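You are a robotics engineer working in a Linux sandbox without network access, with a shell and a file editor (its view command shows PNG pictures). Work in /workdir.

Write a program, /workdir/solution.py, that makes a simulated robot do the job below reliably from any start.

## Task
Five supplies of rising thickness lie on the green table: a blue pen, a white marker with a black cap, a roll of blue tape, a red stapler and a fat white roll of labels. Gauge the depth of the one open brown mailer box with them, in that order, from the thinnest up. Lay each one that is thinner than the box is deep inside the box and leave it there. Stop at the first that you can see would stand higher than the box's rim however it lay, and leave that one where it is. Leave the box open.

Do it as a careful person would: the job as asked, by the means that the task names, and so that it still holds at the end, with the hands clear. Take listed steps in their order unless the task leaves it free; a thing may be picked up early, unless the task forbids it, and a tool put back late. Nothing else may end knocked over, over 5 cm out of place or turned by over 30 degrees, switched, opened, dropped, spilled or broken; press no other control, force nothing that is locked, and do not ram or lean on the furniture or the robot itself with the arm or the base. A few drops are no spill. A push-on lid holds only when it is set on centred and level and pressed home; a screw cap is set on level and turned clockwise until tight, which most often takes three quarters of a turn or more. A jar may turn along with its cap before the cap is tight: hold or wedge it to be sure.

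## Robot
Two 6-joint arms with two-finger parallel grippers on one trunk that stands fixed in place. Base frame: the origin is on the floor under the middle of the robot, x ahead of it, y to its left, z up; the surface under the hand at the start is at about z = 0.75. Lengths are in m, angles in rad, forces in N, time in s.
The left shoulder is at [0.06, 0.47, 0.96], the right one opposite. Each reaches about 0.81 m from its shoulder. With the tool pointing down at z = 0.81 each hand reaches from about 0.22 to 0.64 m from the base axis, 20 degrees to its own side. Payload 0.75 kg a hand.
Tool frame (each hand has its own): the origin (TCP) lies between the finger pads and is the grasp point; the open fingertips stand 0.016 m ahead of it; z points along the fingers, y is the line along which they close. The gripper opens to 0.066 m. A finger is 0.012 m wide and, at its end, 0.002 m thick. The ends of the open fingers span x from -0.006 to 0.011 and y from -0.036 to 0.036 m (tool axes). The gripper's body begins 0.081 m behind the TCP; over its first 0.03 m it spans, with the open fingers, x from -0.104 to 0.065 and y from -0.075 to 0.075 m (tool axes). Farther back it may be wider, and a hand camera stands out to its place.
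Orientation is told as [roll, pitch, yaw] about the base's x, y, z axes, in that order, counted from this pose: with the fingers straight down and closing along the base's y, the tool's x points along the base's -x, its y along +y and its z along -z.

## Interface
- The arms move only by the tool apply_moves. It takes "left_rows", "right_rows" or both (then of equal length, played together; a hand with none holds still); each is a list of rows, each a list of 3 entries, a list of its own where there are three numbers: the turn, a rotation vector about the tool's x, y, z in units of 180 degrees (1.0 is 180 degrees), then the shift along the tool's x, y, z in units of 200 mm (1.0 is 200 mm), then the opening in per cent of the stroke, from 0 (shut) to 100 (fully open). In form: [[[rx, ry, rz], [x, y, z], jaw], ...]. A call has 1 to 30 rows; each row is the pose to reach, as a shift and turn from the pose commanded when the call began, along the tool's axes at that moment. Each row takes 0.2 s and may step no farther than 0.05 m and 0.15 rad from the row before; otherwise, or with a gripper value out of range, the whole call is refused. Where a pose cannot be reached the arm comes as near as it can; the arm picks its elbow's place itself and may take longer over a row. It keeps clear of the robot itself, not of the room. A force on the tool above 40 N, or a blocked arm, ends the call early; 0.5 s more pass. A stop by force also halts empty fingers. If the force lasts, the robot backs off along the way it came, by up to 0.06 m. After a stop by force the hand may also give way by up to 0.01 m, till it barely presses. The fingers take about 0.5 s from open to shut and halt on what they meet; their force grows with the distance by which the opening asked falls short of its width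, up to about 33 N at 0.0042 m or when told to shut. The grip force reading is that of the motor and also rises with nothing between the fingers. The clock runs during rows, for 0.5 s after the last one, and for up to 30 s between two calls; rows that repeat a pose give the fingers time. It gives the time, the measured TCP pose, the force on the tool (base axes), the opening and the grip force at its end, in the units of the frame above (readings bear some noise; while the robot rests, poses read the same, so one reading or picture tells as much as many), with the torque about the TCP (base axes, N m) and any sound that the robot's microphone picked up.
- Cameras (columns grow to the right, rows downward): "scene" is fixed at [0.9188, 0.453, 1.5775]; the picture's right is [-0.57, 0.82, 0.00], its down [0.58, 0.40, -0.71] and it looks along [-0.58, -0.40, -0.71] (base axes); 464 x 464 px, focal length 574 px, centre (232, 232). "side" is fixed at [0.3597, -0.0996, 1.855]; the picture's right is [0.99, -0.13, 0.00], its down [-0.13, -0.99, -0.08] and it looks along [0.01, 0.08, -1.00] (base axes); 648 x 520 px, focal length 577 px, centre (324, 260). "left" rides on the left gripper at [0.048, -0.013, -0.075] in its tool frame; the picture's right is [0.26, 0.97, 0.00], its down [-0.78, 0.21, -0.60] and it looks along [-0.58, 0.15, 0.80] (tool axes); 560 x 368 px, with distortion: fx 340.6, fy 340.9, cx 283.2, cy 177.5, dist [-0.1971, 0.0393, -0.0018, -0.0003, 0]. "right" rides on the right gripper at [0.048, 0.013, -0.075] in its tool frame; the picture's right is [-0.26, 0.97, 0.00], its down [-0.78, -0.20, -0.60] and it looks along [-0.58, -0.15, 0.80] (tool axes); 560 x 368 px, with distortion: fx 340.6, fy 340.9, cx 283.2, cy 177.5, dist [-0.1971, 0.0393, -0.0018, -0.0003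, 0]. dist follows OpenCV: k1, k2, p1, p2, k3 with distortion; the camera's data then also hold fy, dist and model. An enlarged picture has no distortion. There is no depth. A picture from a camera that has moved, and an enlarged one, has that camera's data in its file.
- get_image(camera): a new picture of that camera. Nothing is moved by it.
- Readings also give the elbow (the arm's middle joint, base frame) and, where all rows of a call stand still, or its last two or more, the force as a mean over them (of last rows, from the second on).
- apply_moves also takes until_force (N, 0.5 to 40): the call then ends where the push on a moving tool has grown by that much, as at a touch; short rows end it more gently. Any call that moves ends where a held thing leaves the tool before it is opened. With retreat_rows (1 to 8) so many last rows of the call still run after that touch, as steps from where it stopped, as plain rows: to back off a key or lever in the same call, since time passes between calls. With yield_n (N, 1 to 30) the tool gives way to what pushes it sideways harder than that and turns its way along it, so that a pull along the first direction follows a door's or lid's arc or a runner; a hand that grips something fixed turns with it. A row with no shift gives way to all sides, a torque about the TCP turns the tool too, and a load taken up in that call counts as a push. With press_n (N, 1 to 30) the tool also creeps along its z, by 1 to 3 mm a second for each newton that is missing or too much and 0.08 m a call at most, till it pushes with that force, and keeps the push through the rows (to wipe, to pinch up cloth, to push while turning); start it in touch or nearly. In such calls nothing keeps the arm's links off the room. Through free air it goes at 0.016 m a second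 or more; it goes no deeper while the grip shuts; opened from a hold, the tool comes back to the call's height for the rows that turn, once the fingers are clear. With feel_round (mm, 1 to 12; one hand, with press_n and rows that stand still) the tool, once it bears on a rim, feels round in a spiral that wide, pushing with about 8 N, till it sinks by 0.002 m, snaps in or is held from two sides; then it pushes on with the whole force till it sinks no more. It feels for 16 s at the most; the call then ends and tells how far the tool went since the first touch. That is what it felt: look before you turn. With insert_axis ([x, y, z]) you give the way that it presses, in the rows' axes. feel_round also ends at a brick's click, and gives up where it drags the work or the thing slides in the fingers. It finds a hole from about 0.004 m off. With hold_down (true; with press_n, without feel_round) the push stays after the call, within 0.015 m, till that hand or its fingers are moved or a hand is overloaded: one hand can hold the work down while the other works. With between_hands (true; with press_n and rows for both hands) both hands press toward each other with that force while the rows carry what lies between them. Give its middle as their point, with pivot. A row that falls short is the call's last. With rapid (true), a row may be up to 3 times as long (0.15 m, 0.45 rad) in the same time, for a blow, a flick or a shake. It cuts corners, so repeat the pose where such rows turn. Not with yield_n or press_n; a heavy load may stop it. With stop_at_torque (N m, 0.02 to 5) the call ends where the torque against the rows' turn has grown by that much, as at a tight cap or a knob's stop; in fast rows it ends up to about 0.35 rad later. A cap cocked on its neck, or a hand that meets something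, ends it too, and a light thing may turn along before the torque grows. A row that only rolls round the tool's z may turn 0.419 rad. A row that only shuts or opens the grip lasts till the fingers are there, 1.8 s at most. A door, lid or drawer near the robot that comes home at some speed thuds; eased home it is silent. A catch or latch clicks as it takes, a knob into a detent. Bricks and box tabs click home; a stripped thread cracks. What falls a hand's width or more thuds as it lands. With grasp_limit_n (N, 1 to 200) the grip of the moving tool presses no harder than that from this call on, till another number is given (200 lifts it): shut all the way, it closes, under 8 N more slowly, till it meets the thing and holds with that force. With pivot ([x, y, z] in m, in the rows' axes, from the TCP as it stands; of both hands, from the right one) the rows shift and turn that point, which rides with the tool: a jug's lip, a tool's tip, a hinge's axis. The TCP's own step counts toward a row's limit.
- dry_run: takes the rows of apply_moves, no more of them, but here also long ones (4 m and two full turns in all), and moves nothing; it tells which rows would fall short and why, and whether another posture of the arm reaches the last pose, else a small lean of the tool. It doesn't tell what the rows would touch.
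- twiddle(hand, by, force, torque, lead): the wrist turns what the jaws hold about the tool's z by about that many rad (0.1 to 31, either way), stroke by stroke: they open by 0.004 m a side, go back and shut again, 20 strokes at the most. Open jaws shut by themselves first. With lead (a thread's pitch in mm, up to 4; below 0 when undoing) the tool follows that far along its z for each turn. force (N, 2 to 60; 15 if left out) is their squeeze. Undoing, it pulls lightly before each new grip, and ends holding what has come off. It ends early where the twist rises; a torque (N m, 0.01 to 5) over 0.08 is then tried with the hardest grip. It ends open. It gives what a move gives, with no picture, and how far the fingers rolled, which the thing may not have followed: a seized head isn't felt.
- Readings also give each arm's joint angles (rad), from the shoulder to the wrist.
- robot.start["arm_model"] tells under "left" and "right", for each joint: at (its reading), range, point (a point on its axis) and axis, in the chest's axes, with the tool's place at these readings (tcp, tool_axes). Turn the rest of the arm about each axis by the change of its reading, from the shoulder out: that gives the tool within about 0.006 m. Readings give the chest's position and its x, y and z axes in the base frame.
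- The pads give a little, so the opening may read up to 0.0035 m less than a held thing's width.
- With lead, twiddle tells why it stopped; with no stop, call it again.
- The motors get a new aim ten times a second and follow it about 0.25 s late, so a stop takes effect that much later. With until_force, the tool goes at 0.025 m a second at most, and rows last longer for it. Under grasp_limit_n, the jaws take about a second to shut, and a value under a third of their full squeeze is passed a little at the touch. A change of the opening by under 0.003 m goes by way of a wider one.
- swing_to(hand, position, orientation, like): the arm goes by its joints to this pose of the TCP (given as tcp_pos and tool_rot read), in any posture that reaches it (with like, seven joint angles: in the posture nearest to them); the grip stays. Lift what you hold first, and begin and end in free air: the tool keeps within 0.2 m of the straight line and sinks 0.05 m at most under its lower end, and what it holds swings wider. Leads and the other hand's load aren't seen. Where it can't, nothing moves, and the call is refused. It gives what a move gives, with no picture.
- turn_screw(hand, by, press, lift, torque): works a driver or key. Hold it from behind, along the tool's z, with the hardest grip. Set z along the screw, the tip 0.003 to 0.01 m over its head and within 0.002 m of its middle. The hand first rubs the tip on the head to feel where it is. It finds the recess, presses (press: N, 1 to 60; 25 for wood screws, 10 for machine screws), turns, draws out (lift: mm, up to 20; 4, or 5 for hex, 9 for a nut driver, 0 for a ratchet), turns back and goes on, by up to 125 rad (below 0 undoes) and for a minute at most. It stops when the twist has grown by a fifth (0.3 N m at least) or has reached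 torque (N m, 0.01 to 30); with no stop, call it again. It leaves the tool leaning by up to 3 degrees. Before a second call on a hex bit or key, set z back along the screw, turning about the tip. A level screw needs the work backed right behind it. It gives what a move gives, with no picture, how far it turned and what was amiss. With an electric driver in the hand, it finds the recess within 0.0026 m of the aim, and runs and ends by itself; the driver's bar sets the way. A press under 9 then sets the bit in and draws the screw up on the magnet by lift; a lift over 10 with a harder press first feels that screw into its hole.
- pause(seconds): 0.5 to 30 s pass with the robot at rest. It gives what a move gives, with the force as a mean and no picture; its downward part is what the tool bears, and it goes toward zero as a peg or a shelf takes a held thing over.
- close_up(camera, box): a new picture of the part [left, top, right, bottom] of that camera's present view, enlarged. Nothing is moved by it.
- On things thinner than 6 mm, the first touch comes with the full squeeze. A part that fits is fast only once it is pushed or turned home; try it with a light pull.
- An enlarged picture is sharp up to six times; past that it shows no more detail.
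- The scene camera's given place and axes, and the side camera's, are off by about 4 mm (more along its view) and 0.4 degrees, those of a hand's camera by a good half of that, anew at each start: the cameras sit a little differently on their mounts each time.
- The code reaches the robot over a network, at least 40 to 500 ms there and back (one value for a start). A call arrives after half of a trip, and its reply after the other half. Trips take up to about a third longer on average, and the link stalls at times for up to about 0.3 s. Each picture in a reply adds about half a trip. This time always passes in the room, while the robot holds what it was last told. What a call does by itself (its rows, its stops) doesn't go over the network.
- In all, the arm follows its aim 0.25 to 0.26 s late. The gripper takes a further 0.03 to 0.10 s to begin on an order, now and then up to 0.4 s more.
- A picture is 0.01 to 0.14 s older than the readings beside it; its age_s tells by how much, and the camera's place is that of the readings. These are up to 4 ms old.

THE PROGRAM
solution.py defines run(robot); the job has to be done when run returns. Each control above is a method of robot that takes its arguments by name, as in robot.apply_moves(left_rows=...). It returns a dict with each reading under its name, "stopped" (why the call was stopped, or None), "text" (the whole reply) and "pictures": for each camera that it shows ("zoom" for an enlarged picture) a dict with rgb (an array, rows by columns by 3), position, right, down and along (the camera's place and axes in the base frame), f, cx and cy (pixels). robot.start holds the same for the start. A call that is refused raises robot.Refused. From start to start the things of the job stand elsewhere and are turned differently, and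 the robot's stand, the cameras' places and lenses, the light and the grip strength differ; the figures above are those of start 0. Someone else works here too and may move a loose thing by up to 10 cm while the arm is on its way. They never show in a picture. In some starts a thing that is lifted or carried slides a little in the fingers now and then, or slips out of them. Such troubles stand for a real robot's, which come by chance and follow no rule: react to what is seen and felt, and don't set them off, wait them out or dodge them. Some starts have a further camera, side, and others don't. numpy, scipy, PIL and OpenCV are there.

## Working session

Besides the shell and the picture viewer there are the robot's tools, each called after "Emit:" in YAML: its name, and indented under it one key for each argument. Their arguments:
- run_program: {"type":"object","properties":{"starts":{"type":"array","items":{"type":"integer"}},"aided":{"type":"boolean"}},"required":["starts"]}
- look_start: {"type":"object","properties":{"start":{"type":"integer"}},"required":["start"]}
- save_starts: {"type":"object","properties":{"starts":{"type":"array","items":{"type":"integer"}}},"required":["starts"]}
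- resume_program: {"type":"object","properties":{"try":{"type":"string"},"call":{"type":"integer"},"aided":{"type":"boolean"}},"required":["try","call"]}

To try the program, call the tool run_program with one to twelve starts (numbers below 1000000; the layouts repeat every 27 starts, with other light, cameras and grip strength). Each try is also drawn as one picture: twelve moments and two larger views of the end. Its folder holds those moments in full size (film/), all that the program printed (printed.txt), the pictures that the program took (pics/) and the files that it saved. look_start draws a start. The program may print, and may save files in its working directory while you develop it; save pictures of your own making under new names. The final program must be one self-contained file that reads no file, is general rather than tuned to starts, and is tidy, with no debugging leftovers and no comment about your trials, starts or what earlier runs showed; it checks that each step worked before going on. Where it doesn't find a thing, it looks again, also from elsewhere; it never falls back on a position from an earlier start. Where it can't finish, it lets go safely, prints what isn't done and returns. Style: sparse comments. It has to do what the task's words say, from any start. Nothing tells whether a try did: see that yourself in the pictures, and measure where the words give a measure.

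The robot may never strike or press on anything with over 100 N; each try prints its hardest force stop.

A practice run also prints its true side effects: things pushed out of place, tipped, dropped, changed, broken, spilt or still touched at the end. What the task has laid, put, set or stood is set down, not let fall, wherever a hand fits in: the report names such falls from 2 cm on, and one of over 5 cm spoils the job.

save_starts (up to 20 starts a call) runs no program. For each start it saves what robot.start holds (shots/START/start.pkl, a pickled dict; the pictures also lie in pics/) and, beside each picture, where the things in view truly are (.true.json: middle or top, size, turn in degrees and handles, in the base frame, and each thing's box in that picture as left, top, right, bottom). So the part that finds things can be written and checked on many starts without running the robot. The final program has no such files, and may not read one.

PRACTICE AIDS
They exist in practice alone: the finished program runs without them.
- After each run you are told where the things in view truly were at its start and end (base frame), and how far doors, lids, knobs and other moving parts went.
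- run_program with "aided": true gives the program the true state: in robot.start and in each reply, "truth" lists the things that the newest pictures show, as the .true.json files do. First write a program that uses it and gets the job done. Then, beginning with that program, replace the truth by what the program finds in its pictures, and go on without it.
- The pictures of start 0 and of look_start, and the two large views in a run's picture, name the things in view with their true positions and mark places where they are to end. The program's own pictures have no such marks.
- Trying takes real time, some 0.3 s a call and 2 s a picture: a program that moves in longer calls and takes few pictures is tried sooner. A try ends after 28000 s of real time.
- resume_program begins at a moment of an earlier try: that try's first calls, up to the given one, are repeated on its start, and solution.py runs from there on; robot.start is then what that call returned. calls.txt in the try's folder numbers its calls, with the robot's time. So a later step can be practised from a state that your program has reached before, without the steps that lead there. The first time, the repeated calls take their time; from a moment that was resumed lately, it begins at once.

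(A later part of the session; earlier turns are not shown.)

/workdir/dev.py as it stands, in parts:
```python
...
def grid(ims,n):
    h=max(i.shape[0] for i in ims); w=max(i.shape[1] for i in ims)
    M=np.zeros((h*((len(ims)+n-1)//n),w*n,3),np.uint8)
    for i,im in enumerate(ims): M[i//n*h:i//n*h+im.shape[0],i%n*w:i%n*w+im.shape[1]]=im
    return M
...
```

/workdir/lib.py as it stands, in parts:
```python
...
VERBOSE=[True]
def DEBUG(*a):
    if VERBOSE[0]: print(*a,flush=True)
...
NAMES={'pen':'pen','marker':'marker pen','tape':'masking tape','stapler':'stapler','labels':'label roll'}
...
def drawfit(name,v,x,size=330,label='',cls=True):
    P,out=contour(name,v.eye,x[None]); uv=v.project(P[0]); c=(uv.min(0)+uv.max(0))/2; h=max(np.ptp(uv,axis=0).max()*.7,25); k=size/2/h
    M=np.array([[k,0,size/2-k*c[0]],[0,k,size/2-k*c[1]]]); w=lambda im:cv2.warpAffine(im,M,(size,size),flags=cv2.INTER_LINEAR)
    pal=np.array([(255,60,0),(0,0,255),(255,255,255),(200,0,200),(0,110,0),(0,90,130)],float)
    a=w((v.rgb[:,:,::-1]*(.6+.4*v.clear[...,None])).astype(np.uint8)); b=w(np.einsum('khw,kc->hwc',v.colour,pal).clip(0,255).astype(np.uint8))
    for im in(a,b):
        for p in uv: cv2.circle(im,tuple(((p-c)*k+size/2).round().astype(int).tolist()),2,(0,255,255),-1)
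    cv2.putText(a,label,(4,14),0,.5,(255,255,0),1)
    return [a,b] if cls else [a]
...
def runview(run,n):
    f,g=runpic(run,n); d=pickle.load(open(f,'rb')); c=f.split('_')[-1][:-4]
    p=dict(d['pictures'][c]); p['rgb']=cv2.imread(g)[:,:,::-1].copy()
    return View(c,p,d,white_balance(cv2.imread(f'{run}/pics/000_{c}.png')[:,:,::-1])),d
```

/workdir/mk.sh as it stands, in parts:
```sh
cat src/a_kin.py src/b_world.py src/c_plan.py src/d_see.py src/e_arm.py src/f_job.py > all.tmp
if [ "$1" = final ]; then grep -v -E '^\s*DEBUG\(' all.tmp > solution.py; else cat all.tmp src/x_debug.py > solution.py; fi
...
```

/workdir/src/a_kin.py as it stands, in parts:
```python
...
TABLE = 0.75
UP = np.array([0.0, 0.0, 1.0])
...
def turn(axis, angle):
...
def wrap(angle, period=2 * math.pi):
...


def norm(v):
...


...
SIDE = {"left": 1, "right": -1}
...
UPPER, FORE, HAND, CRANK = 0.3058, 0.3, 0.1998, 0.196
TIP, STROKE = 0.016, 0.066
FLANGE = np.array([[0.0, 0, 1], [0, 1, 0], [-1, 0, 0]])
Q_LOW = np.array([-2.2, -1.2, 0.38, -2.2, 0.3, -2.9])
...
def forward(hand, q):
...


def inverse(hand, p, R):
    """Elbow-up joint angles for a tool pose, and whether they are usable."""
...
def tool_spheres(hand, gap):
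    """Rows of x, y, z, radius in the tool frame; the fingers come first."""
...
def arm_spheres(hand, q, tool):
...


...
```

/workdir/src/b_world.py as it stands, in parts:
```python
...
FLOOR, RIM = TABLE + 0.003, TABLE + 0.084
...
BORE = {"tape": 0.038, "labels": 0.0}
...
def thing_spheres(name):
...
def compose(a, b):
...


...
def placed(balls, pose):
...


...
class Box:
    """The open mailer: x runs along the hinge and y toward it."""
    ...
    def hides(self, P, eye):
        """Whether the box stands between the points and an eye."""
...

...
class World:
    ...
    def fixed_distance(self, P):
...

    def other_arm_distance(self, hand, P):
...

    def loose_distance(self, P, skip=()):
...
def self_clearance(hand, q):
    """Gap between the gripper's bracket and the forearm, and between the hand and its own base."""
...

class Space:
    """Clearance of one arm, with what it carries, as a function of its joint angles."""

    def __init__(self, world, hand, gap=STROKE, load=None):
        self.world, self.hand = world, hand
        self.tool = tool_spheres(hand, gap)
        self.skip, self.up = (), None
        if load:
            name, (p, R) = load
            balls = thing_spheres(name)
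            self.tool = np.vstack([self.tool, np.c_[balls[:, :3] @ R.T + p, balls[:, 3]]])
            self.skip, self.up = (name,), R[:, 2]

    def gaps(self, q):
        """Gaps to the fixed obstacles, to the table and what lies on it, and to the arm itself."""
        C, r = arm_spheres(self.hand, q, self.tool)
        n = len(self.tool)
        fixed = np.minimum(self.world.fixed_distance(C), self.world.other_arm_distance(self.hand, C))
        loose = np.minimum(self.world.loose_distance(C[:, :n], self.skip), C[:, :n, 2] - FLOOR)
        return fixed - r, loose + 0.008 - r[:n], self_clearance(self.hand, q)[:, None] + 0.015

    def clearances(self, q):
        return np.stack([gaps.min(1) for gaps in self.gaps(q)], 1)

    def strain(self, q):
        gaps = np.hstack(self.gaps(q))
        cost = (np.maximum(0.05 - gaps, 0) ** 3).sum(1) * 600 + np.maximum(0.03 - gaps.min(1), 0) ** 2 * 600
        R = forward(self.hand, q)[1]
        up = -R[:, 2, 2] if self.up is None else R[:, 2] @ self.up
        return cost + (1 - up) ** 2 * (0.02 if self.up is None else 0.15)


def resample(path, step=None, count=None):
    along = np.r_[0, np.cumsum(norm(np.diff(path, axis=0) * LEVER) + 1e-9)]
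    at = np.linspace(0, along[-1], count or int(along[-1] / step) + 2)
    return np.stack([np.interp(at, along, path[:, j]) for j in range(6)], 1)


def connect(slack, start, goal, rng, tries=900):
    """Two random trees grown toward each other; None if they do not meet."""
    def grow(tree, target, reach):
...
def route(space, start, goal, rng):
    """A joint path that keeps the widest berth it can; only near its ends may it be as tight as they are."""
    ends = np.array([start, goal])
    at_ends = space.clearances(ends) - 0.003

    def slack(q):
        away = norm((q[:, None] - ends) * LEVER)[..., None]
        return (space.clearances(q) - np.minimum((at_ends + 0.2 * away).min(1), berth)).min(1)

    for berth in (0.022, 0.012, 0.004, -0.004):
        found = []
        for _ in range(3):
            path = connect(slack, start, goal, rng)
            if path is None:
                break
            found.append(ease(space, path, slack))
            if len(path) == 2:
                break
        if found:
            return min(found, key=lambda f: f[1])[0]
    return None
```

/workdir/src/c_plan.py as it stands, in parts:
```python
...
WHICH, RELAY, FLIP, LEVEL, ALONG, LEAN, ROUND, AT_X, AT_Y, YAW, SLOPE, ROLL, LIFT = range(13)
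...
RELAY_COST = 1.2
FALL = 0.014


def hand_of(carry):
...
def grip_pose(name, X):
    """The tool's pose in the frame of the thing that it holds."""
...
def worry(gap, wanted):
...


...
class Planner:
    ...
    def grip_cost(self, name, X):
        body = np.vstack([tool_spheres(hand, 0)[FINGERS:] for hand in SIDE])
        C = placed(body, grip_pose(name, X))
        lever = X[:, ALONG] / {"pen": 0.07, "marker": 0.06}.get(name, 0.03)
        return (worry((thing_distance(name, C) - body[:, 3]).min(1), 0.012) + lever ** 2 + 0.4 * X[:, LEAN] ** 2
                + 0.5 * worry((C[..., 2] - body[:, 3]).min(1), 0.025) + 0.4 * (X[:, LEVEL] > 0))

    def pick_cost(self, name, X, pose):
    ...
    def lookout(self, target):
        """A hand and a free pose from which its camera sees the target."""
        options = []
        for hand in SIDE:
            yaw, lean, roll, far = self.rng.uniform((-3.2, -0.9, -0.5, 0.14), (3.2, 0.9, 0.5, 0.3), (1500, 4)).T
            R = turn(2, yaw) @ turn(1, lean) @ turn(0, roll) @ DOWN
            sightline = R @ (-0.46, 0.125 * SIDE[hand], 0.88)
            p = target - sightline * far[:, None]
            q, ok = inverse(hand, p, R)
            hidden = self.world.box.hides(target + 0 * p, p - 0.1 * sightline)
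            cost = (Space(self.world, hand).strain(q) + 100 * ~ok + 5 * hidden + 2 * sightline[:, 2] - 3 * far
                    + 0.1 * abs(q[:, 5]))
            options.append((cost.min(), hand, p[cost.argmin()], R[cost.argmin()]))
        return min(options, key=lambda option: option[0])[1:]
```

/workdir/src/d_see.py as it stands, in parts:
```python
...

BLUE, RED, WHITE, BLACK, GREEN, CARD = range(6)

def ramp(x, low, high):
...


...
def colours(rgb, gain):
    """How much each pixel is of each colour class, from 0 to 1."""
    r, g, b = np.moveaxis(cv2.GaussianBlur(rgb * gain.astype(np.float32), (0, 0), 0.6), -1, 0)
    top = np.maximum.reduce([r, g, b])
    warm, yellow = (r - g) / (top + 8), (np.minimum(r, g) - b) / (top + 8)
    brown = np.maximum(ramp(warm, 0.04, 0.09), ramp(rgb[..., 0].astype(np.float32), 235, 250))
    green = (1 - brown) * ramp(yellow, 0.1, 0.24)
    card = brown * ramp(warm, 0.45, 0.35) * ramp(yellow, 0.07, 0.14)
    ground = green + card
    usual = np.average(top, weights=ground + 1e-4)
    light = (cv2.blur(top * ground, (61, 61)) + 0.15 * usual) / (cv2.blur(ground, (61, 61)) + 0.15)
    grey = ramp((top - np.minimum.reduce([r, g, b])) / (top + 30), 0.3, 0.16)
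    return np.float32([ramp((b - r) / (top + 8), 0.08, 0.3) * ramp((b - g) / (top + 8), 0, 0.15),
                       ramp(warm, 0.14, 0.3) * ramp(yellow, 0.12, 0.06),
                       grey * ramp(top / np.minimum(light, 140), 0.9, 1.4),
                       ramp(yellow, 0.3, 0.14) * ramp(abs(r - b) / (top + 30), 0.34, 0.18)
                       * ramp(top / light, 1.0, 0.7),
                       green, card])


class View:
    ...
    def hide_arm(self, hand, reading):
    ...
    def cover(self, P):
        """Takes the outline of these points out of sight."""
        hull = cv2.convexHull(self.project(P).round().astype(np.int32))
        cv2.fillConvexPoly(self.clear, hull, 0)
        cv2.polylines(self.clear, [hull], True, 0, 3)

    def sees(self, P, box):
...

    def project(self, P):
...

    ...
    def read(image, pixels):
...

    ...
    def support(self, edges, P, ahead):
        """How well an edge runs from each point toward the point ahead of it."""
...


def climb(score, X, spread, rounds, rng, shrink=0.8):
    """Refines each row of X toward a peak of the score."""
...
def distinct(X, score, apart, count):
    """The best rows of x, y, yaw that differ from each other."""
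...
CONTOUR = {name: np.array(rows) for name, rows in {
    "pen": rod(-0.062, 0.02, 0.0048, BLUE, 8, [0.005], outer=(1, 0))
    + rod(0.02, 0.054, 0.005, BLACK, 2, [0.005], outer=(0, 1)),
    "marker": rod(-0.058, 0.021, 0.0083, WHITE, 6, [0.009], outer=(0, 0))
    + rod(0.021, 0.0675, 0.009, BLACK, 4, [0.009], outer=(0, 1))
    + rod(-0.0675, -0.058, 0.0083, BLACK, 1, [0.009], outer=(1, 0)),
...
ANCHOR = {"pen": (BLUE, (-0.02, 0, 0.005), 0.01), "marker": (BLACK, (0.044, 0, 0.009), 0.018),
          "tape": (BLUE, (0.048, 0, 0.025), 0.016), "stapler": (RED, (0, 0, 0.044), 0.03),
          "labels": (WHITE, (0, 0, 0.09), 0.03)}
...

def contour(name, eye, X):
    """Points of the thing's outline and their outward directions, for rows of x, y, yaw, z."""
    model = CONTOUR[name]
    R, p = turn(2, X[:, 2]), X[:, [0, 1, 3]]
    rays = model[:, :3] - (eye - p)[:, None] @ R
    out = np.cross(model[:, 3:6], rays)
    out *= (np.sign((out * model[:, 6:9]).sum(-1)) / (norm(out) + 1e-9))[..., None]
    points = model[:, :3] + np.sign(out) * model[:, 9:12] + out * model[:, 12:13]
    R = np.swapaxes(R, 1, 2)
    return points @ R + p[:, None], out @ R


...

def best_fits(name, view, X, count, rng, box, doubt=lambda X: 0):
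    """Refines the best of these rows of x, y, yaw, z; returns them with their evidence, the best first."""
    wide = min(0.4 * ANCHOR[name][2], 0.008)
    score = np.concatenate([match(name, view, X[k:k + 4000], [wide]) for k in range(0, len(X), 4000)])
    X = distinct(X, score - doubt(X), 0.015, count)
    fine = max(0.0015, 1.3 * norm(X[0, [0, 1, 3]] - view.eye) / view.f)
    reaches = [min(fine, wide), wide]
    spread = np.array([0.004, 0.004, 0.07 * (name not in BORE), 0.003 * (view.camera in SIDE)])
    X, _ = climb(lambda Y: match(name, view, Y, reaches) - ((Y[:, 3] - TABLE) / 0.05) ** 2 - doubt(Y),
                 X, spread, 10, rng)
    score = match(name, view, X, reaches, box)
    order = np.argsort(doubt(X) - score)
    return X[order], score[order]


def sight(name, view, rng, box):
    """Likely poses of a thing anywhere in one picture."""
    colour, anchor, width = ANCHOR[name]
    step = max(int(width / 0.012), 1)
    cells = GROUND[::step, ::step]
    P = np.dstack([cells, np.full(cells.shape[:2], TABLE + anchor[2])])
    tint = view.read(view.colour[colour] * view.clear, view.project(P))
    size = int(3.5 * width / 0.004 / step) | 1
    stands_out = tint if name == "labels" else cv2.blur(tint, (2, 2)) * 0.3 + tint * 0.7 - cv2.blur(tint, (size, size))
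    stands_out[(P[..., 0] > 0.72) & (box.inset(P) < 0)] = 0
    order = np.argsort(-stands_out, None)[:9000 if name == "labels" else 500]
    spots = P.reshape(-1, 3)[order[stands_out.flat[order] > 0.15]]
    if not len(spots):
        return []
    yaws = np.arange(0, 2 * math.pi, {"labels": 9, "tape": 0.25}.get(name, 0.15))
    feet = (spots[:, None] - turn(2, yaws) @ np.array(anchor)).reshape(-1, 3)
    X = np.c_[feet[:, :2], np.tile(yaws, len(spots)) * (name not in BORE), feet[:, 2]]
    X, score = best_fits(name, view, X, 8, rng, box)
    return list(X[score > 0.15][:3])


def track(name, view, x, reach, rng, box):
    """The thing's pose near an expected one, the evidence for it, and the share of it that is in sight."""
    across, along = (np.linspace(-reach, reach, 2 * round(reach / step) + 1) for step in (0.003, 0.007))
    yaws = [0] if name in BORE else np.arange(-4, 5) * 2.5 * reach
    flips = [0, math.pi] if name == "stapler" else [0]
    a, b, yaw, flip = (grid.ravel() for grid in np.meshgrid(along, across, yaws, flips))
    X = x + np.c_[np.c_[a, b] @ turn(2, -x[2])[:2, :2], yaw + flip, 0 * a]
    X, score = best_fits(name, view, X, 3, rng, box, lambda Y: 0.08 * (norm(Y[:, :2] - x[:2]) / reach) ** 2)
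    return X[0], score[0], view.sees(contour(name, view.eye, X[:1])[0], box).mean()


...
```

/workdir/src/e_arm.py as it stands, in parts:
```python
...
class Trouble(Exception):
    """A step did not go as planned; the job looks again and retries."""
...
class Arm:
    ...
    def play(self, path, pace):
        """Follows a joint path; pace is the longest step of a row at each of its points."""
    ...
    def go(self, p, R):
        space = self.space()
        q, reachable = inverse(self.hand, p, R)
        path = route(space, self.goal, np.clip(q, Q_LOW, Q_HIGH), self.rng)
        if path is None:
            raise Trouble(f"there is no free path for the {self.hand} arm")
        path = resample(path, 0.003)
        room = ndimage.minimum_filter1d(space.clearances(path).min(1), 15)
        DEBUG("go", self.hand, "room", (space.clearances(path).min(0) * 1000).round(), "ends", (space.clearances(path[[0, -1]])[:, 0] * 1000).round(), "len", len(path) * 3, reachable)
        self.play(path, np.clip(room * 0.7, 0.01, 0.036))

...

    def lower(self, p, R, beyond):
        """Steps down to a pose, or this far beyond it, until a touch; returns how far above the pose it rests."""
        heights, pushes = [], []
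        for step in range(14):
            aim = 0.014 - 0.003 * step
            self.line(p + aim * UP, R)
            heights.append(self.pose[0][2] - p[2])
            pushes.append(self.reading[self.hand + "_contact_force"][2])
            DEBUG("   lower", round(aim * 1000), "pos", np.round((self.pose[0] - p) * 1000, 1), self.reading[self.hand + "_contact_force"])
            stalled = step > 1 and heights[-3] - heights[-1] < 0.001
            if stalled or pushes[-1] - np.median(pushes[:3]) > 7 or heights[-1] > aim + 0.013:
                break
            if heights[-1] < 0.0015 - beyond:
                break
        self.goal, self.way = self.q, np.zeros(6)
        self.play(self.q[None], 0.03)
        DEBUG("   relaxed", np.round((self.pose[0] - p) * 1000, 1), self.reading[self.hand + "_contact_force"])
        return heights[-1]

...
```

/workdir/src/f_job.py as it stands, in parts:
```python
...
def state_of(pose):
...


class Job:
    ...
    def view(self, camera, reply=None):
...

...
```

```bash
cd /workdir; cat > v_fol.py <<'E'
from lib import *
rng=np.random.default_rng(0); ims=[]
for run,n,name in [a.split(':') for a in sys.argv[1:]]:
    v,d=runview('runs/'+run,int(n)); x0=state_of(d['things'][name]); x,s,sh=track(name,v,x0,.035,rng,Box(*d['box']))
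    pal=np.array([(255,60,0),(0,0,255),(255,255,255),(200,0,200),(0,110,0),(0,90,130)],float)
    a=(v.rgb[:,:,::-1]*(.6+.4*v.clear[...,None])).astype(np.uint8).copy(); b=np.einsum('khw,kc->hwc',v.colour,pal).clip(0,255).astype(np.uint8).copy()
    for p in v.project(contour(name,v.eye,x[None])[0][0]):
        for im in (a,b): cv2.circle(im,tuple(p.round().astype(int).tolist()),3,(0,255,255),-1)
    cv2.putText(a,f'{n} {name} {s:.2f}/{sh:.2f}',(4,20),0,.7,(255,255,0),2); ims+=[a,b]
cv2.imwrite('v/c2.png',grid(ims,4))
E
grep -B1 -E "follow (marker|stapler|tape)" runs/010_start1/printed.txt | grep "\[.*t=" | head -16; python v_fol.py 010_start0:295:marker 010_start0:304:marker 010_start0:161:marker 010_start0:170:marker
```

```text
      [82 right t=158 cpu=48]
      [91 right t=166 cpu=48]
      [108 right t=188 cpu=50]
      [113 left t=209 cpu=61]
      [123 left t=218 cpu=61]
      [140 left t=238 cpu=62]
      [145 right t=252 cpu=69]
      [154 right t=261 cpu=69]
      [170 right t=284 cpu=72]
      [175 right t=298 cpu=77]
      [180 right t=309 cpu=81]
      [185 right t=320 cpu=85]
      [190 right t=331 cpu=89]
```

View /workdir/v/c2.png

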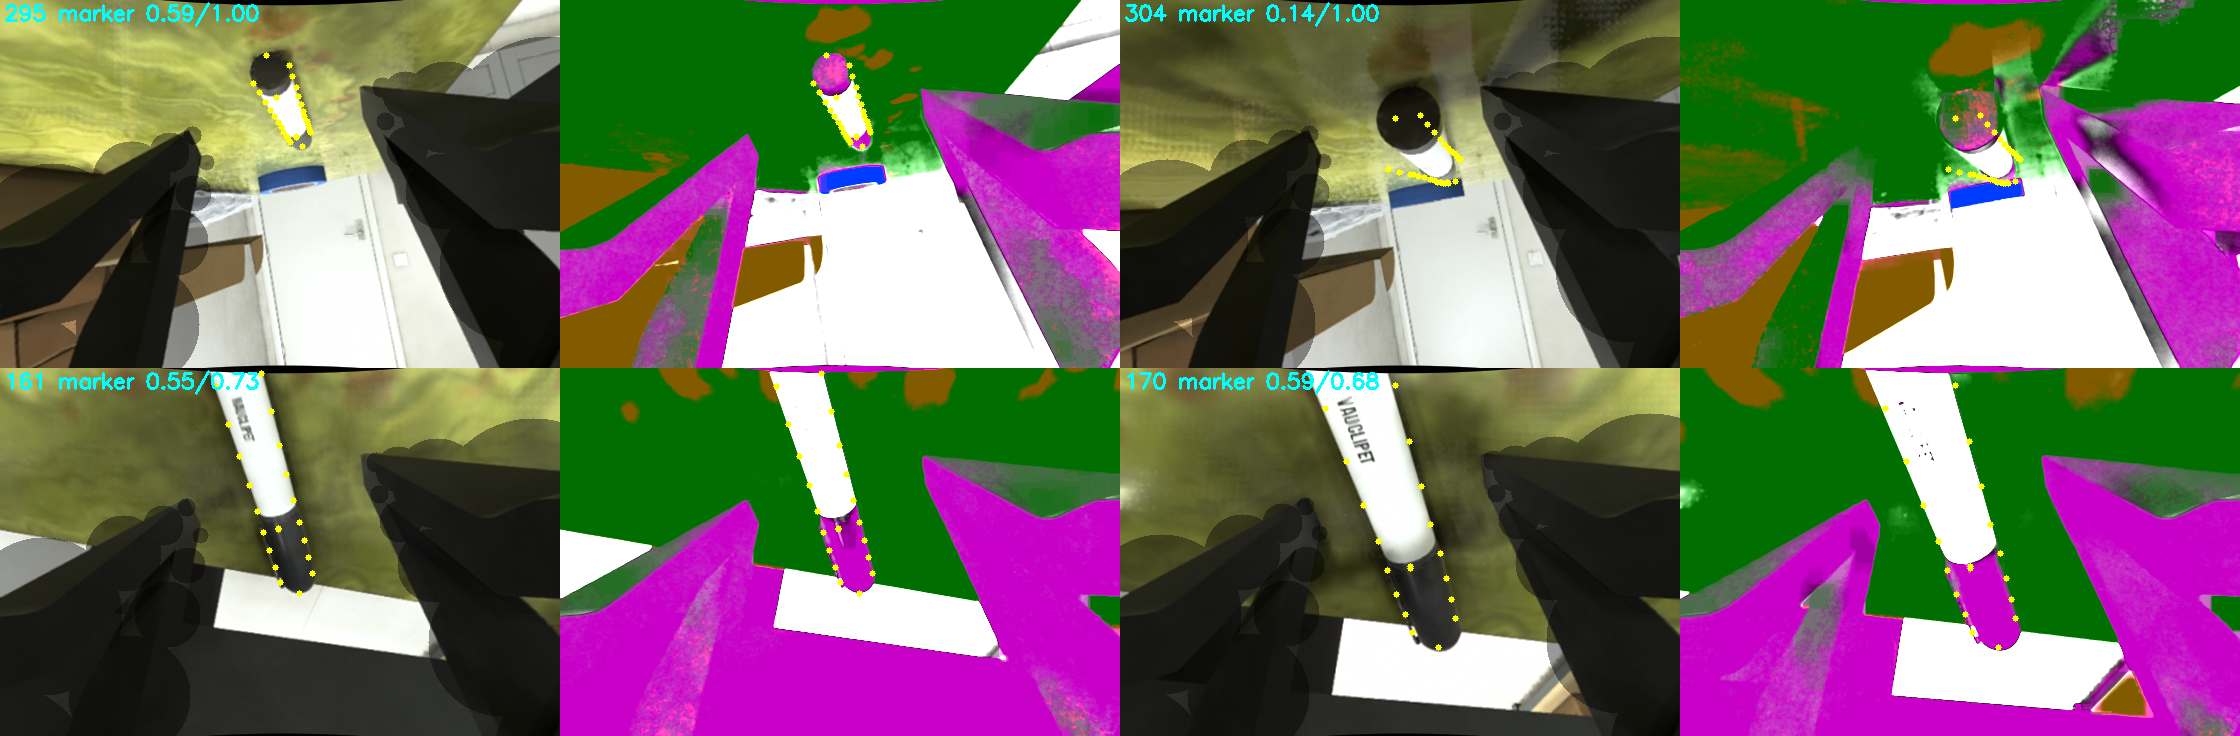

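```bash
cd /workdir && python v_fol.py 010_start1:82:marker 010_start1:91:marker 010_start1:108:marker 010_start1:175:stapler 010_start1:154:tape 010_start1:170:tape 010_start1:190:stapler 010_start1:123:tape
```

```text
(no output)
```

View /workdir/v/c2.png

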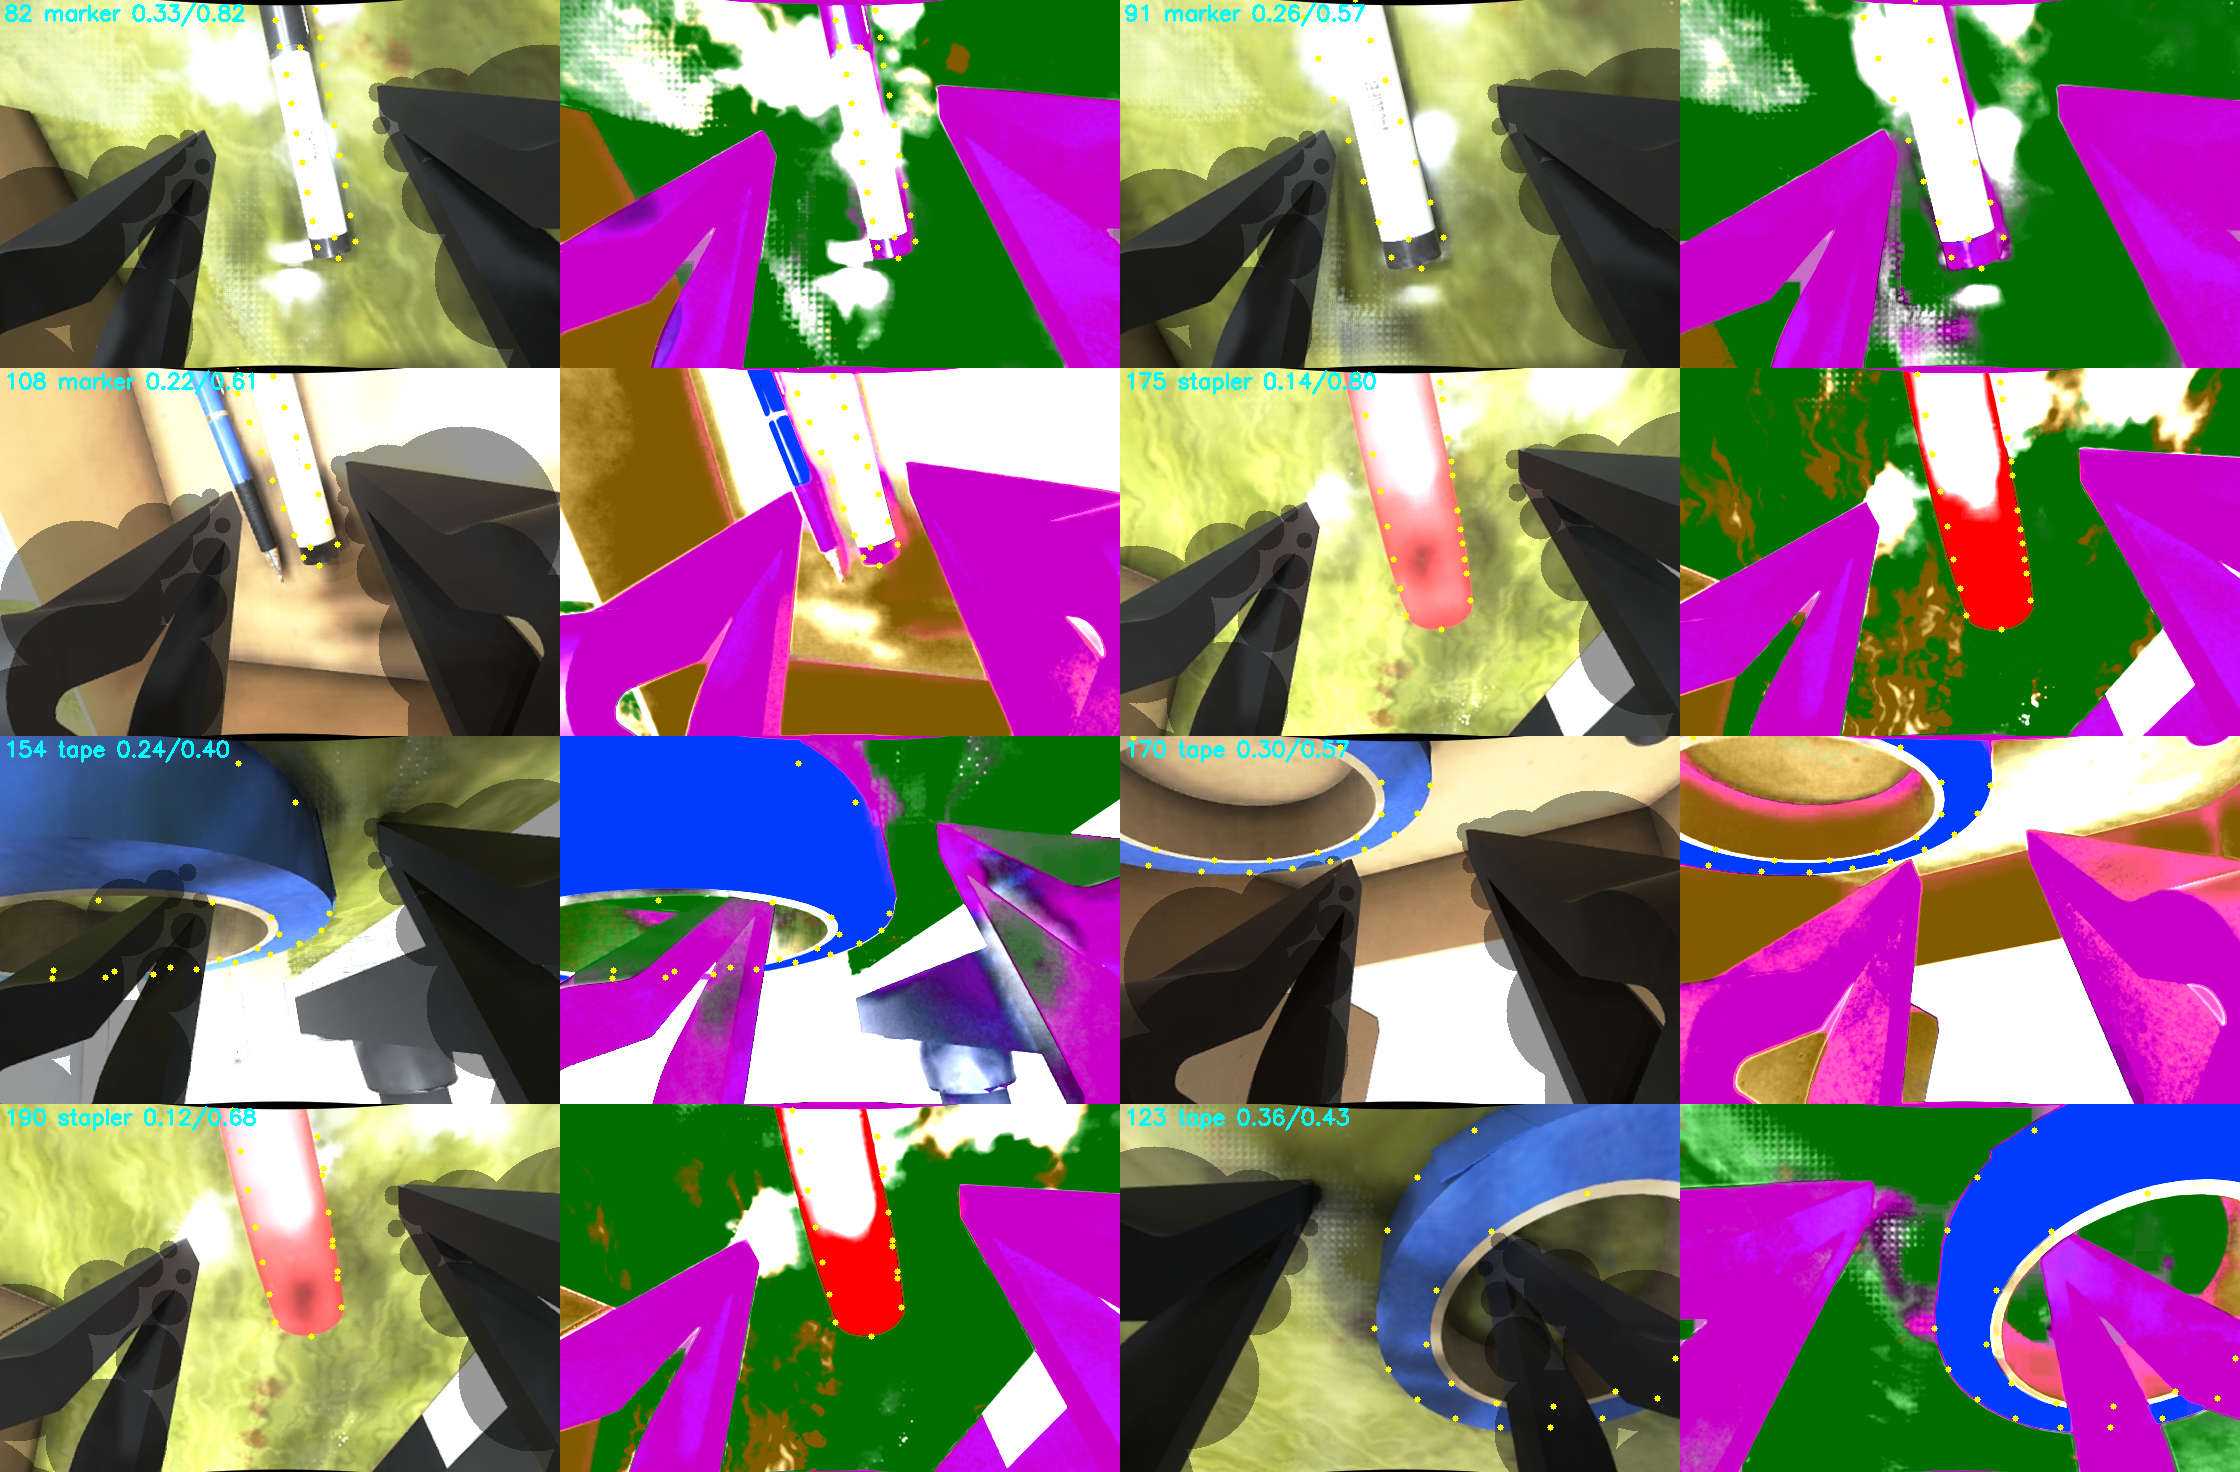

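```bash
cd /workdir && python - <<'E'
s=open('src/d_see.py').read()
s=s.replace("BLUE, RED, WHITE, BLACK, GREEN, CARD = range(6)","BLUE, RED, WHITE, BLACK, GREEN, CARD, GLARE = range(7)")
s=s.replace('''    brown = np.maximum(ramp(warm, 0.04, 0.09), ramp(rgb[..., 0].astype(np.float32), 235, 250))
''','''    bright = ramp(rgb.astype(np.float32), 235, 250)
    brown = np.maximum(ramp(warm, 0.04, 0.09), bright[..., 0])
''')
s=s.replace('''ramp(warm, 0.14, 0.3) * ramp(yellow, 0.12, 0.06),''','''ramp(warm * (1 + 1.5 * bright[..., 0]), 0.14, 0.3)
                       * ramp(yellow / (1 - 0.5 * bright[..., 0]), 0.12, 0.06),''')
s=s.replace("green, card])","green, card, bright[..., :2].min(-1)])")
s=s.replace('''        cv2.fillConvexPoly(self.clear, hull, 0)
        cv2.polylines(self.clear, [hull], True, 0, 3)
''','''        for image in (self.clear, *self.colour):
            cv2.fillConvexPoly(image, hull, 0)
            cv2.polylines(image, [hull], True, 0, 3)
''')
a=s.index('def contour('); b=s.index('def best_fits(')
s=s[:a]+'''def poses_of(X):
    return X[:, [0, 1, 3]], turn(2, X[:, 2])


def contour(name, eye, poses):
    """Points of the thing's outline and their outward directions, for each pose."""
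    model, (p, R) = CONTOUR[name], poses
    rays = model[:, :3] - (eye - p)[:, None] @ R
    out = np.cross(model[:, 3:6], rays)
    out *= (np.sign((out * model[:, 6:9]).sum(-1)) / (norm(out) + 1e-9))[..., None]
    points = model[:, :3] + np.sign(out) * model[:, 9:12] + out * model[:, 12:13]
    R = np.swapaxes(R, 1, 2)
    return points @ R + p[:, None], out @ R


def match(name, view, poses, reaches, box=None):
    """Evidence for the thing at each pose (1 for all of its outline, below 0 for a clash) and its share in sight."""
    model = CONTOUR[name]
    tints, weights = model[:, 13], model[:, 14] / model[:, 14].sum()
    points, out = contour(name, view.eye, poses)
    total = 0
    for reach in reaches:
        inner, outer = view.project(points - reach * out), view.project(points + reach * out)
        fit = np.zeros(points.shape[:2])
        for colour in np.unique(tints).astype(int):
            mine = tints == colour
            fit[:, mine] = view.read(view.colour[colour], inner[:, mine])
            if name == "labels":
                edges = view.edges(WHITE, round(0.3 * reach * view.f / (view.eye[2] - TABLE), 1))
                on, within = (view.support(edges, P, P + 0.005 * model[:, 3:6])
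                              for P in (points, points - (reach + 0.005) * out))
                fit *= ramp(on - np.maximum(within, 0), 0, 0.5)
            else:
                fit[:, mine] *= 1 - view.read(view.colour[colour], outer[:, mine])
        if name not in BORE:
            sides = np.flatnonzero(model[:, 3] == 1).reshape(-1, 2)
            fit[:, sides] = 0.35 * fit[:, sides] + 0.65 * fit[:, sides].min(-1, keepdims=True)
        total = total + fit / len(reaches)
    seen = view.read(view.clear, inner) * view.read(view.clear, outer)
    if view.camera in SIDE and name != "labels":
        seen = seen * (1 - 0.8 * view.read(view.colour[GLARE], np.where((tints == WHITE)[:, None], outer, inner)))
        seen = np.maximum(seen, total * (tints != BLACK) * (view.read(view.frame, outer) > 0.99))
    if name == "stapler":
        seen[:, tints == BLACK] *= ramp(-(out[:, tints == BLACK] * poses[1][:, None, :, 2]).sum(-1), 0.15, 0.3)
    if box:
        seen = seen * ~box.hides(points, view.eye)
    return (seen * (total - 0.3)) @ weights / 0.7, seen @ weights


'''+s[b:]
s=s.replace('''        for hand in SIDE:
            self.hide_arm(hand, reading)''','''        self.frame = self.clear.copy()
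        for hand in SIDE:
            self.hide_arm(hand, reading)''')
a=s.index('def best_fits('); b=s.index('def sight(')
s=s[:a]+'''def best_fits(name, view, X, count, rng, box, doubt=lambda X: 0):
    """Refines the best of these rows of x, y, yaw, z; returns them, best first, with evidence and share in sight."""
    wide = min(0.4 * ANCHOR[name][2], 0.008)
    score = np.concatenate([match(name, view, poses_of(X[k:k + 4000]), [wide])[0] for k in range(0, len(X), 4000)])
    X = distinct(X, score - doubt(X), 0.015, count)
    fine = max(0.0015, 1.3 * norm(X[0, [0, 1, 3]] - view.eye) / view.f)
    reaches = [min(fine, wide), wide]
    spread = np.array([0.004, 0.004, 0.07 * (name not in BORE), 0.003 * (view.camera in SIDE)])
    X, _ = climb(lambda Y: match(name, view, poses_of(Y), reaches)[0] - ((Y[:, 3] - TABLE) / 0.05) ** 2 - doubt(Y),
                 X, spread, 10, rng)
    score, share = match(name, view, poses_of(X), reaches, box)
    order = np.argsort(doubt(X) - score)
    return X[order], score[order], share[order]


'''+s[b:]
s=s.replace("    X, score = best_fits(name, view, X, 8, rng, box)","    X, score, _ = best_fits(name, view, X, 8, rng, box)")
s=s.replace('''    X, score = best_fits(name, view, X, 3, rng, box, lambda Y: 0.08 * (norm(Y[:, :2] - x[:2]) / reach) ** 2)
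    return X[0], score[0], view.sees(contour(name, view.eye, X[:1])[0], box).mean()
''','''    fits = best_fits(name, view, X, 3, rng, box, lambda Y: 0.08 * (norm(Y[:, :2] - x[:2]) / reach) ** 2)
    return [part[0] for part in fits]


def swing_in_hand(name, view, tool, held, rng):
    """How far a held thing has turned about the line on which the fingers close."""
    def score(X, reaches):
        R = turn(1, X[:, 2]) @ turn(2, X[:, 4])
        poses = compose(tool, compose((PINCH + X[:, [0, 1, 3]], R), (held[0] - PINCH, held[1])))
        return (match(name, view, poses, reaches)[0] - (X[:, 4] / 0.5) ** 2
                - ((X[:, [0, 1, 3]] / (0.07, 0.02, 0.04)) ** 2).sum(1))

    wide = min(0.4 * ANCHOR[name][2], 0.008)
    X = np.zeros((15, 5))
    X[:, 2] = np.arange(-7, 8) * 0.25
    X, value = climb(lambda Y: score(Y, [0.0015, wide]), X, np.array([0.005, 0.0015, 0.08, 0.003, 0.03]), 10, rng)
    DEBUG("   swing", np.round(X[:, 2], 1), np.round(value, 2))
    return X[np.argmax(value + 0.06 * (abs(X[:, 2]) < 0.3)), 2]
''')
open('src/d_see.py','w').write(s)

s=open('src/a_kin.py').read()
s=s.replace("TIP, STROKE = 0.016, 0.066\n","TIP, STROKE, PINCH = 0.016, 0.066, np.array([0.002, 0, 0.008])\n")
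open('src/a_kin.py','w').write(s)

s=open('src/b_world.py').read()
a=s.index('class Space:'); b=s.index('def resample(')
s=s[:a]+'''class Space:
    """Clearance of one arm, with what it carries, as a function of its joint angles."""

    def __init__(self, world, hand, gap=STROKE, load=None):
        self.world, self.hand = world, hand
        self.tool = tool_spheres(hand, gap)
        self.skip, self.up, self.dangle = (), None, 0
        if load:
            name, held = load
            balls = thing_spheres(name)
            self.tool = np.vstack([self.tool, np.c_[placed(balls, held), balls[:, 3]]])
            self.skip, self.up = (name,), held[1][:, 2]
            self.dangle = 0.05 if name in BORE else norm(placed(balls, held) - PINCH).max() + balls[0, 3]

    def swing_gaps(self, q):
        """Gaps to what the load would meet if it swung down in the fingers."""
        if not self.dangle:
            return np.ones((len(q), 1))
        p, R = forward(self.hand, q)
        level = np.cross(R[..., 1], UP)[:, None] * np.array([0, 0, -0.7, 0.7])[:, None]
        C = (p + R @ PINCH)[:, None] + self.dangle * (level - np.outer([0.5, 1, 0.7, 0.7], UP))
        C[..., 2] = np.maximum(C[..., 2], FLOOR)
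        return np.minimum(self.world.fixed_distance(C), self.world.loose_distance(C, self.skip) + 0.02)

    def gaps(self, q):
        """Gaps to the fixed obstacles, to the table and what lies on it, to the arm itself, and for a swing."""
        C, r = arm_spheres(self.hand, q, self.tool)
        n = len(self.tool)
        fixed = np.minimum(self.world.fixed_distance(C), self.world.other_arm_distance(self.hand, C))
        loose = np.minimum(self.world.loose_distance(C[:, :n], self.skip), C[:, :n, 2] - FLOOR)
        return (fixed - r, loose + 0.008 - r[:n], self_clearance(self.hand, q)[:, None] + 0.015,
                self.swing_gaps(q) + 0.012)

    def clearances(self, q):
        return np.stack([gaps.min(1) for gaps in self.gaps(q)], 1)

    def strain(self, q):
        *gaps, swing = self.gaps(q)
        gaps = np.hstack(gaps + [0.02 + 0.5 * swing])
        cost = (np.maximum(0.05 - gaps, 0) ** 3).sum(1) * 600 + np.maximum(0.03 - gaps.min(1), 0) ** 2 * 600
        R = forward(self.hand, q)[1]
        up = -R[:, 2, 2] if self.up is None else R[:, 2] @ self.up
        return cost + (1 - up) ** 2 * (0.02 if self.up is None else 0.15)


'''+s[b:]
s=s.replace('''    for berth in (0.022, 0.012, 0.004, -0.004):
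        found = []''','''    for near, swing in ((0.022, 0.022), (0.012, 0.015), (0.012, -1), (0.004, -1), (-0.004, -1)):
        berth, found = np.array([near, near, near, swing]), []''')
open('src/b_world.py','w').write(s)

s=open('src/e_arm.py').read()
s=s.replace("space.clearances(path).min(1), 15)","space.clearances(path)[:, :3].min(1), 15)")
s=s.replace('''    def lower(self, p, R, beyond):''','''    def unswing(self, p, R, swing, floor):
        """Comes down to a pose on an arc round the low end of a swung thing, which the floor turns back."""
        name, held = self.load
        balls = thing_spheres(name)
        spokes = (placed(balls, held) - PINCH) @ turn(1, -np.linspace(swing, 0, 30)) @ R.T
        end = spokes[:, spokes[0, :, 2].argmin()]
        heights = np.maximum(floor + balls[0, 3] - 0.004 - spokes[..., 2].min(1) - (p + R @ PINCH)[2], 0.014)
        space = Space(self.world, self.hand, self.width)
        for share in (1, 0.75, 0.5):
            arc = p + np.c_[share * (end[-1] - end)[:, :2], heights]
            arc = np.vstack([np.linspace(arc[0] + 0.02 * UP, arc[0], 6, endpoint=False), arc])
            path, ok = inverse(self.hand, arc, np.tile(R, (len(arc), 1, 1)))
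            room = space.clearances(path)[:, 0]
            DEBUG("   unswing", share, ok.all(), room.min())
            if ok.all() and room.min() > min(room[-1] - 0.005, 0.01):
                self.go(arc[0], R)
                return self.play(path, 0.006)
        raise Trouble(f"the {name} has swung in the fingers")

    def lower(self, p, R, beyond):''')
open('src/e_arm.py','w').write(s)

s=open('src/c_plan.py').read()
s=s.replace('''        C = placed(body, grip_pose(name, X))
        lever = X[:, ALONG] / {"pen": 0.07, "marker": 0.06}.get(name, 0.03)
''','''        p, R = grip_pose(name, X)
        C = placed(body, (p, R))
        lever = X[:, ALONG] / (0.025 if name == "stapler" else 0.045)
''')
s=s.replace('''+ 0.5 * worry((C[..., 2] - body[:, 3]).min(1), 0.025) + 0.4 * (X[:, LEVEL] > 0))''','''+ 0.5 * worry((C[..., 2] - body[:, 3]).min(1), 0.025) + 0.4 * (X[:, LEVEL] > 0)
                + 0.15 * worry(-R[:, 2] @ SIGHTLINE, 0.6))''')
s=s.replace("sightline = R @ (-0.46, 0.125 * SIDE[hand], 0.88)","sightline = R @ (SIGHTLINE + (0, 0.125 * SIDE[hand], 0))")
s=s.replace("FALL = 0.014\n","FALL = 0.014\nSIGHTLINE = np.array([-0.46, 0, 0.88])\n")
open('src/c_plan.py','w').write(s)
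E
sed -i 's/contour(name,v.eye,x\[None\])/contour(name,v.eye,poses_of(x[None]))/; s/v.colour,pal/v.colour[:6],pal/' lib.py v_fol.py
cat > t_fol.py <<'E'
from lib import *
import re
VERBOSE[0]=False
rng=np.random.default_rng(0)
for run in sys.argv[1:]:
    L=open(f'runs/{run}/printed.txt').read().split('\n')
    for a,b in zip(L,L[1:]):
        m=re.match(r'\s+\[(\d+) (left|right)',a); k=re.match(r'\s+follow (\w+)',b)
        if not(m and k): continue
        n,name=int(m[1]),k[1]; v,d=runview('runs/'+run,n); x0=state_of(d['things'][name]); B=Box(*d['box'])
        x,s,sh=track(name,v,x0,.035,rng,B); t=d['all'].get(NAMES[name])
        neg=[track(name,v,x0+np.r_[turn(2,x0[2]+a)[:2,1]*.075,.4,0],.035,rng,B)[1:] for a in (0,np.pi)]
        print(run,n,name,f'{s:.2f} {sh:.2f}',((x[:2]-t['centre'][:2])*1000).round() if t else '',round(math.degrees(wrap(x[2]-math.radians(t['yaw'])))) if t and name!='tape' else '','neg',np.round(neg,2).ravel())
E
python t_fol.py 010_start0 010_start1
```

```text
010_start0 8 pen 0.85 0.86 [-1. -7.] 2 neg [0.   0.   0.01 0.21]
010_start0 18 pen 0.83 0.86 [ 1. -6.] 2 neg [0.   0.   0.08 0.11]
010_start0 35 pen 0.86 0.86 [-2. -5.] 1 neg [0.01 0.25 0.07 0.11]
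010_start0 42 pen 0.56 0.58 [ 2. -4.] 0 neg [ 0.    0.   -0.01  0.25]
010_start0 52 pen 0.57 0.57 [ 4. -3.] 0 neg [ 0.    0.   -0.02  0.04]
010_start0 64 pen 0.42 0.43 [-1. -2.] 1 neg [0.08 0.16 0.   0.  ]
010_start0 73 pen 0.50 0.50 [-2. -0.] 0 neg [0. 0. 0. 0.]
010_start0 88 pen 0.41 0.46 [-4. -9.] 1 neg [0.   0.   0.06 0.14]
010_start0 99 pen 0.46 0.46 [-4. -8.] 1 neg [0.   0.   0.04 0.14]
010_start0 117 pen 0.42 0.43 [-5. -9.] 4 neg [0. 0. 0. 0.]
010_start0 123 pen 0.50 0.51 [ 2. -3.] -1 neg [0.   0.   0.04 0.04]
010_start0 132 pen 0.56 0.57 [ 3. -4.] -1 neg [0. 0. 0. 0.]
010_start0 156 pen 0.38 0.39 [-0. -4.] 1 neg [0. 0. 0. 0.]
010_start0 161 marker 0.54 0.65 [ 3. -2.] -2 neg [-0.01  0.03  0.1   0.15]
010_start0 170 marker 0.55 0.68 [-2. -6.] -3 neg [0.   0.   0.05 0.13]
010_start0 187 marker 0.54 0.65 [ 3. -4.] -1 neg [ 0.    0.   -0.03  0.06]
010_start0 192 marker 0.61 0.86 [  8. -13.] -2 neg [ 0.05  0.26 -0.06  0.32]
010_start0 201 marker 0.18 0.80 [ 9. 11.] 3 neg [0.09 0.12 0.   0.  ]
010_start0 207 marker 0.61 0.86 [  9. -10.] -2 neg [ 0.06  0.18 -0.07  0.18]
010_start0 216 marker 0.17 0.79 [10. 13.] 3 neg [0.09 0.12 0.   0.  ]
010_start0 222 marker 0.61 0.86 [  8. -15.] -2 neg [ 0.11  0.14 -0.06  0.15]
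010_start0 230 marker 0.18 0.76 [10. 11.] -2 neg [0.09 0.12 0.   0.  ]
010_start0 236 marker 0.55 0.86 [ 9. -7.] -2 neg [ 0.05  0.24 -0.05  0.12]
010_start0 245 marker 0.15 0.76 [ 8. -5.] -2 neg [0.08 0.12 0.   0.  ]
010_start0 251 marker 0.62 0.86 [  8. -13.] -2 neg [ 0.05  0.26 -0.12  0.45]
010_start0 260 marker 0.15 0.77 [ 9. -5.] -3 neg [0.08 0.12 0.   0.  ]
010_start0 266 marker 0.59 0.86 [ 9. -9.] -2 neg [ 0.04  0.26 -0.08  0.36]
010_start0 274 marker 0.13 0.68 [-1. -1.] -12 neg [0.08 0.12 0.   0.  ]
010_start0 280 marker 0.60 0.86 [  8. -15.] -2 neg [ 0.05  0.26 -0.05  0.32]
010_start0 289 marker 0.14 0.76 [ 8. -0.] -2 neg [0.08 0.12 0.   0.  ]
010_start0 295 marker 0.61 0.86 [  8. -13.] -2 neg [ 0.04  0.26 -0.06  0.16]
010_start0 304 marker 0.14 0.76 [10.  2.] -3 neg [0.08 0.12 0.   0.  ]
010_start0 310 marker 0.58 0.86 [  9. -10.] -2 neg [ 0.06  0.24 -0.06  0.18]
010_start0 318 marker 0.15 0.76 [10.  3.] -3 neg [0.08 0.12 0.   0.  ]
010_start1 9 pen -0.11 0.25 [-85.  18.] 19 neg [ 0.28  0.3  -0.04  0.35]
010_start1 16 pen 0.81 0.93 [  1. -11.] 1 neg [ 0.    0.   -0.02  0.04]
010_start1 26 pen 0.90 0.93 [-3. -6.] 1 neg [0. 0. 0. 0.]
010_start1 44 pen 0.70 0.82 [-2. -0.] 0 neg [0.   0.   0.11 0.21]
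010_start1 50 pen 0.44 0.50 [1. 4.] 1 neg [ 0.    0.   -0.03  0.5 ]
010_start1 60 pen 0.56 0.64 [-0.  1.] 2 neg [0.   0.   0.04 0.16]
010_start1 77 pen 0.28 0.30 [2. 3.] 1 neg [0. 0. 0. 0.]
010_start1 82 marker 0.33 0.81 [-7.  9.] -2 neg [-0.04  0.44 -0.01  0.03]
010_start1 91 marker 0.25 0.52 [3. 6.] 7 neg [ 0.17  0.58 -0.    0.  ]
010_start1 108 marker 0.24 0.48 [-6. 11.] 11 neg [0.1  0.47 0.09 0.09]
010_start1 113 tape 0.58 0.61 [-2. -8.]  neg [0.05 0.17 0.05 0.16]
010_start1 123 tape 0.47 0.49 [-2. -7.]  neg [0.03 0.04 0.05 0.2 ]
010_start1 140 tape 0.40 0.42 [-4. -3.]  neg [0.1  0.2  0.05 0.1 ]
010_start1 145 tape 0.48 0.54 [-4.  1.]  neg [0.17 0.63 0.01 0.06]
010_start1 154 tape 0.27 0.35 [-6.  6.]  neg [0.03 0.35 0.09 0.17]
010_start1 170 tape 0.36 0.46 [4. 4.]  neg [0.1  0.21 0.07 0.07]
010_start1 175 stapler 0.26 0.48 [-5.  0.] -1 neg [-0.07  0.3   0.    0.06]
010_start1 180 stapler 0.35 0.59 [-8.  5.] 180 neg [-0.1   0.41 -0.    0.01]
010_start1 185 stapler 0.28 0.62 [-9.  9.] 177 neg [-0.1   0.41 -0.    0.01]
010_start1 190 stapler 0.23 0.38 [-3. -2.] -1 neg [-0.05  0.3  -0.01  0.01]
```

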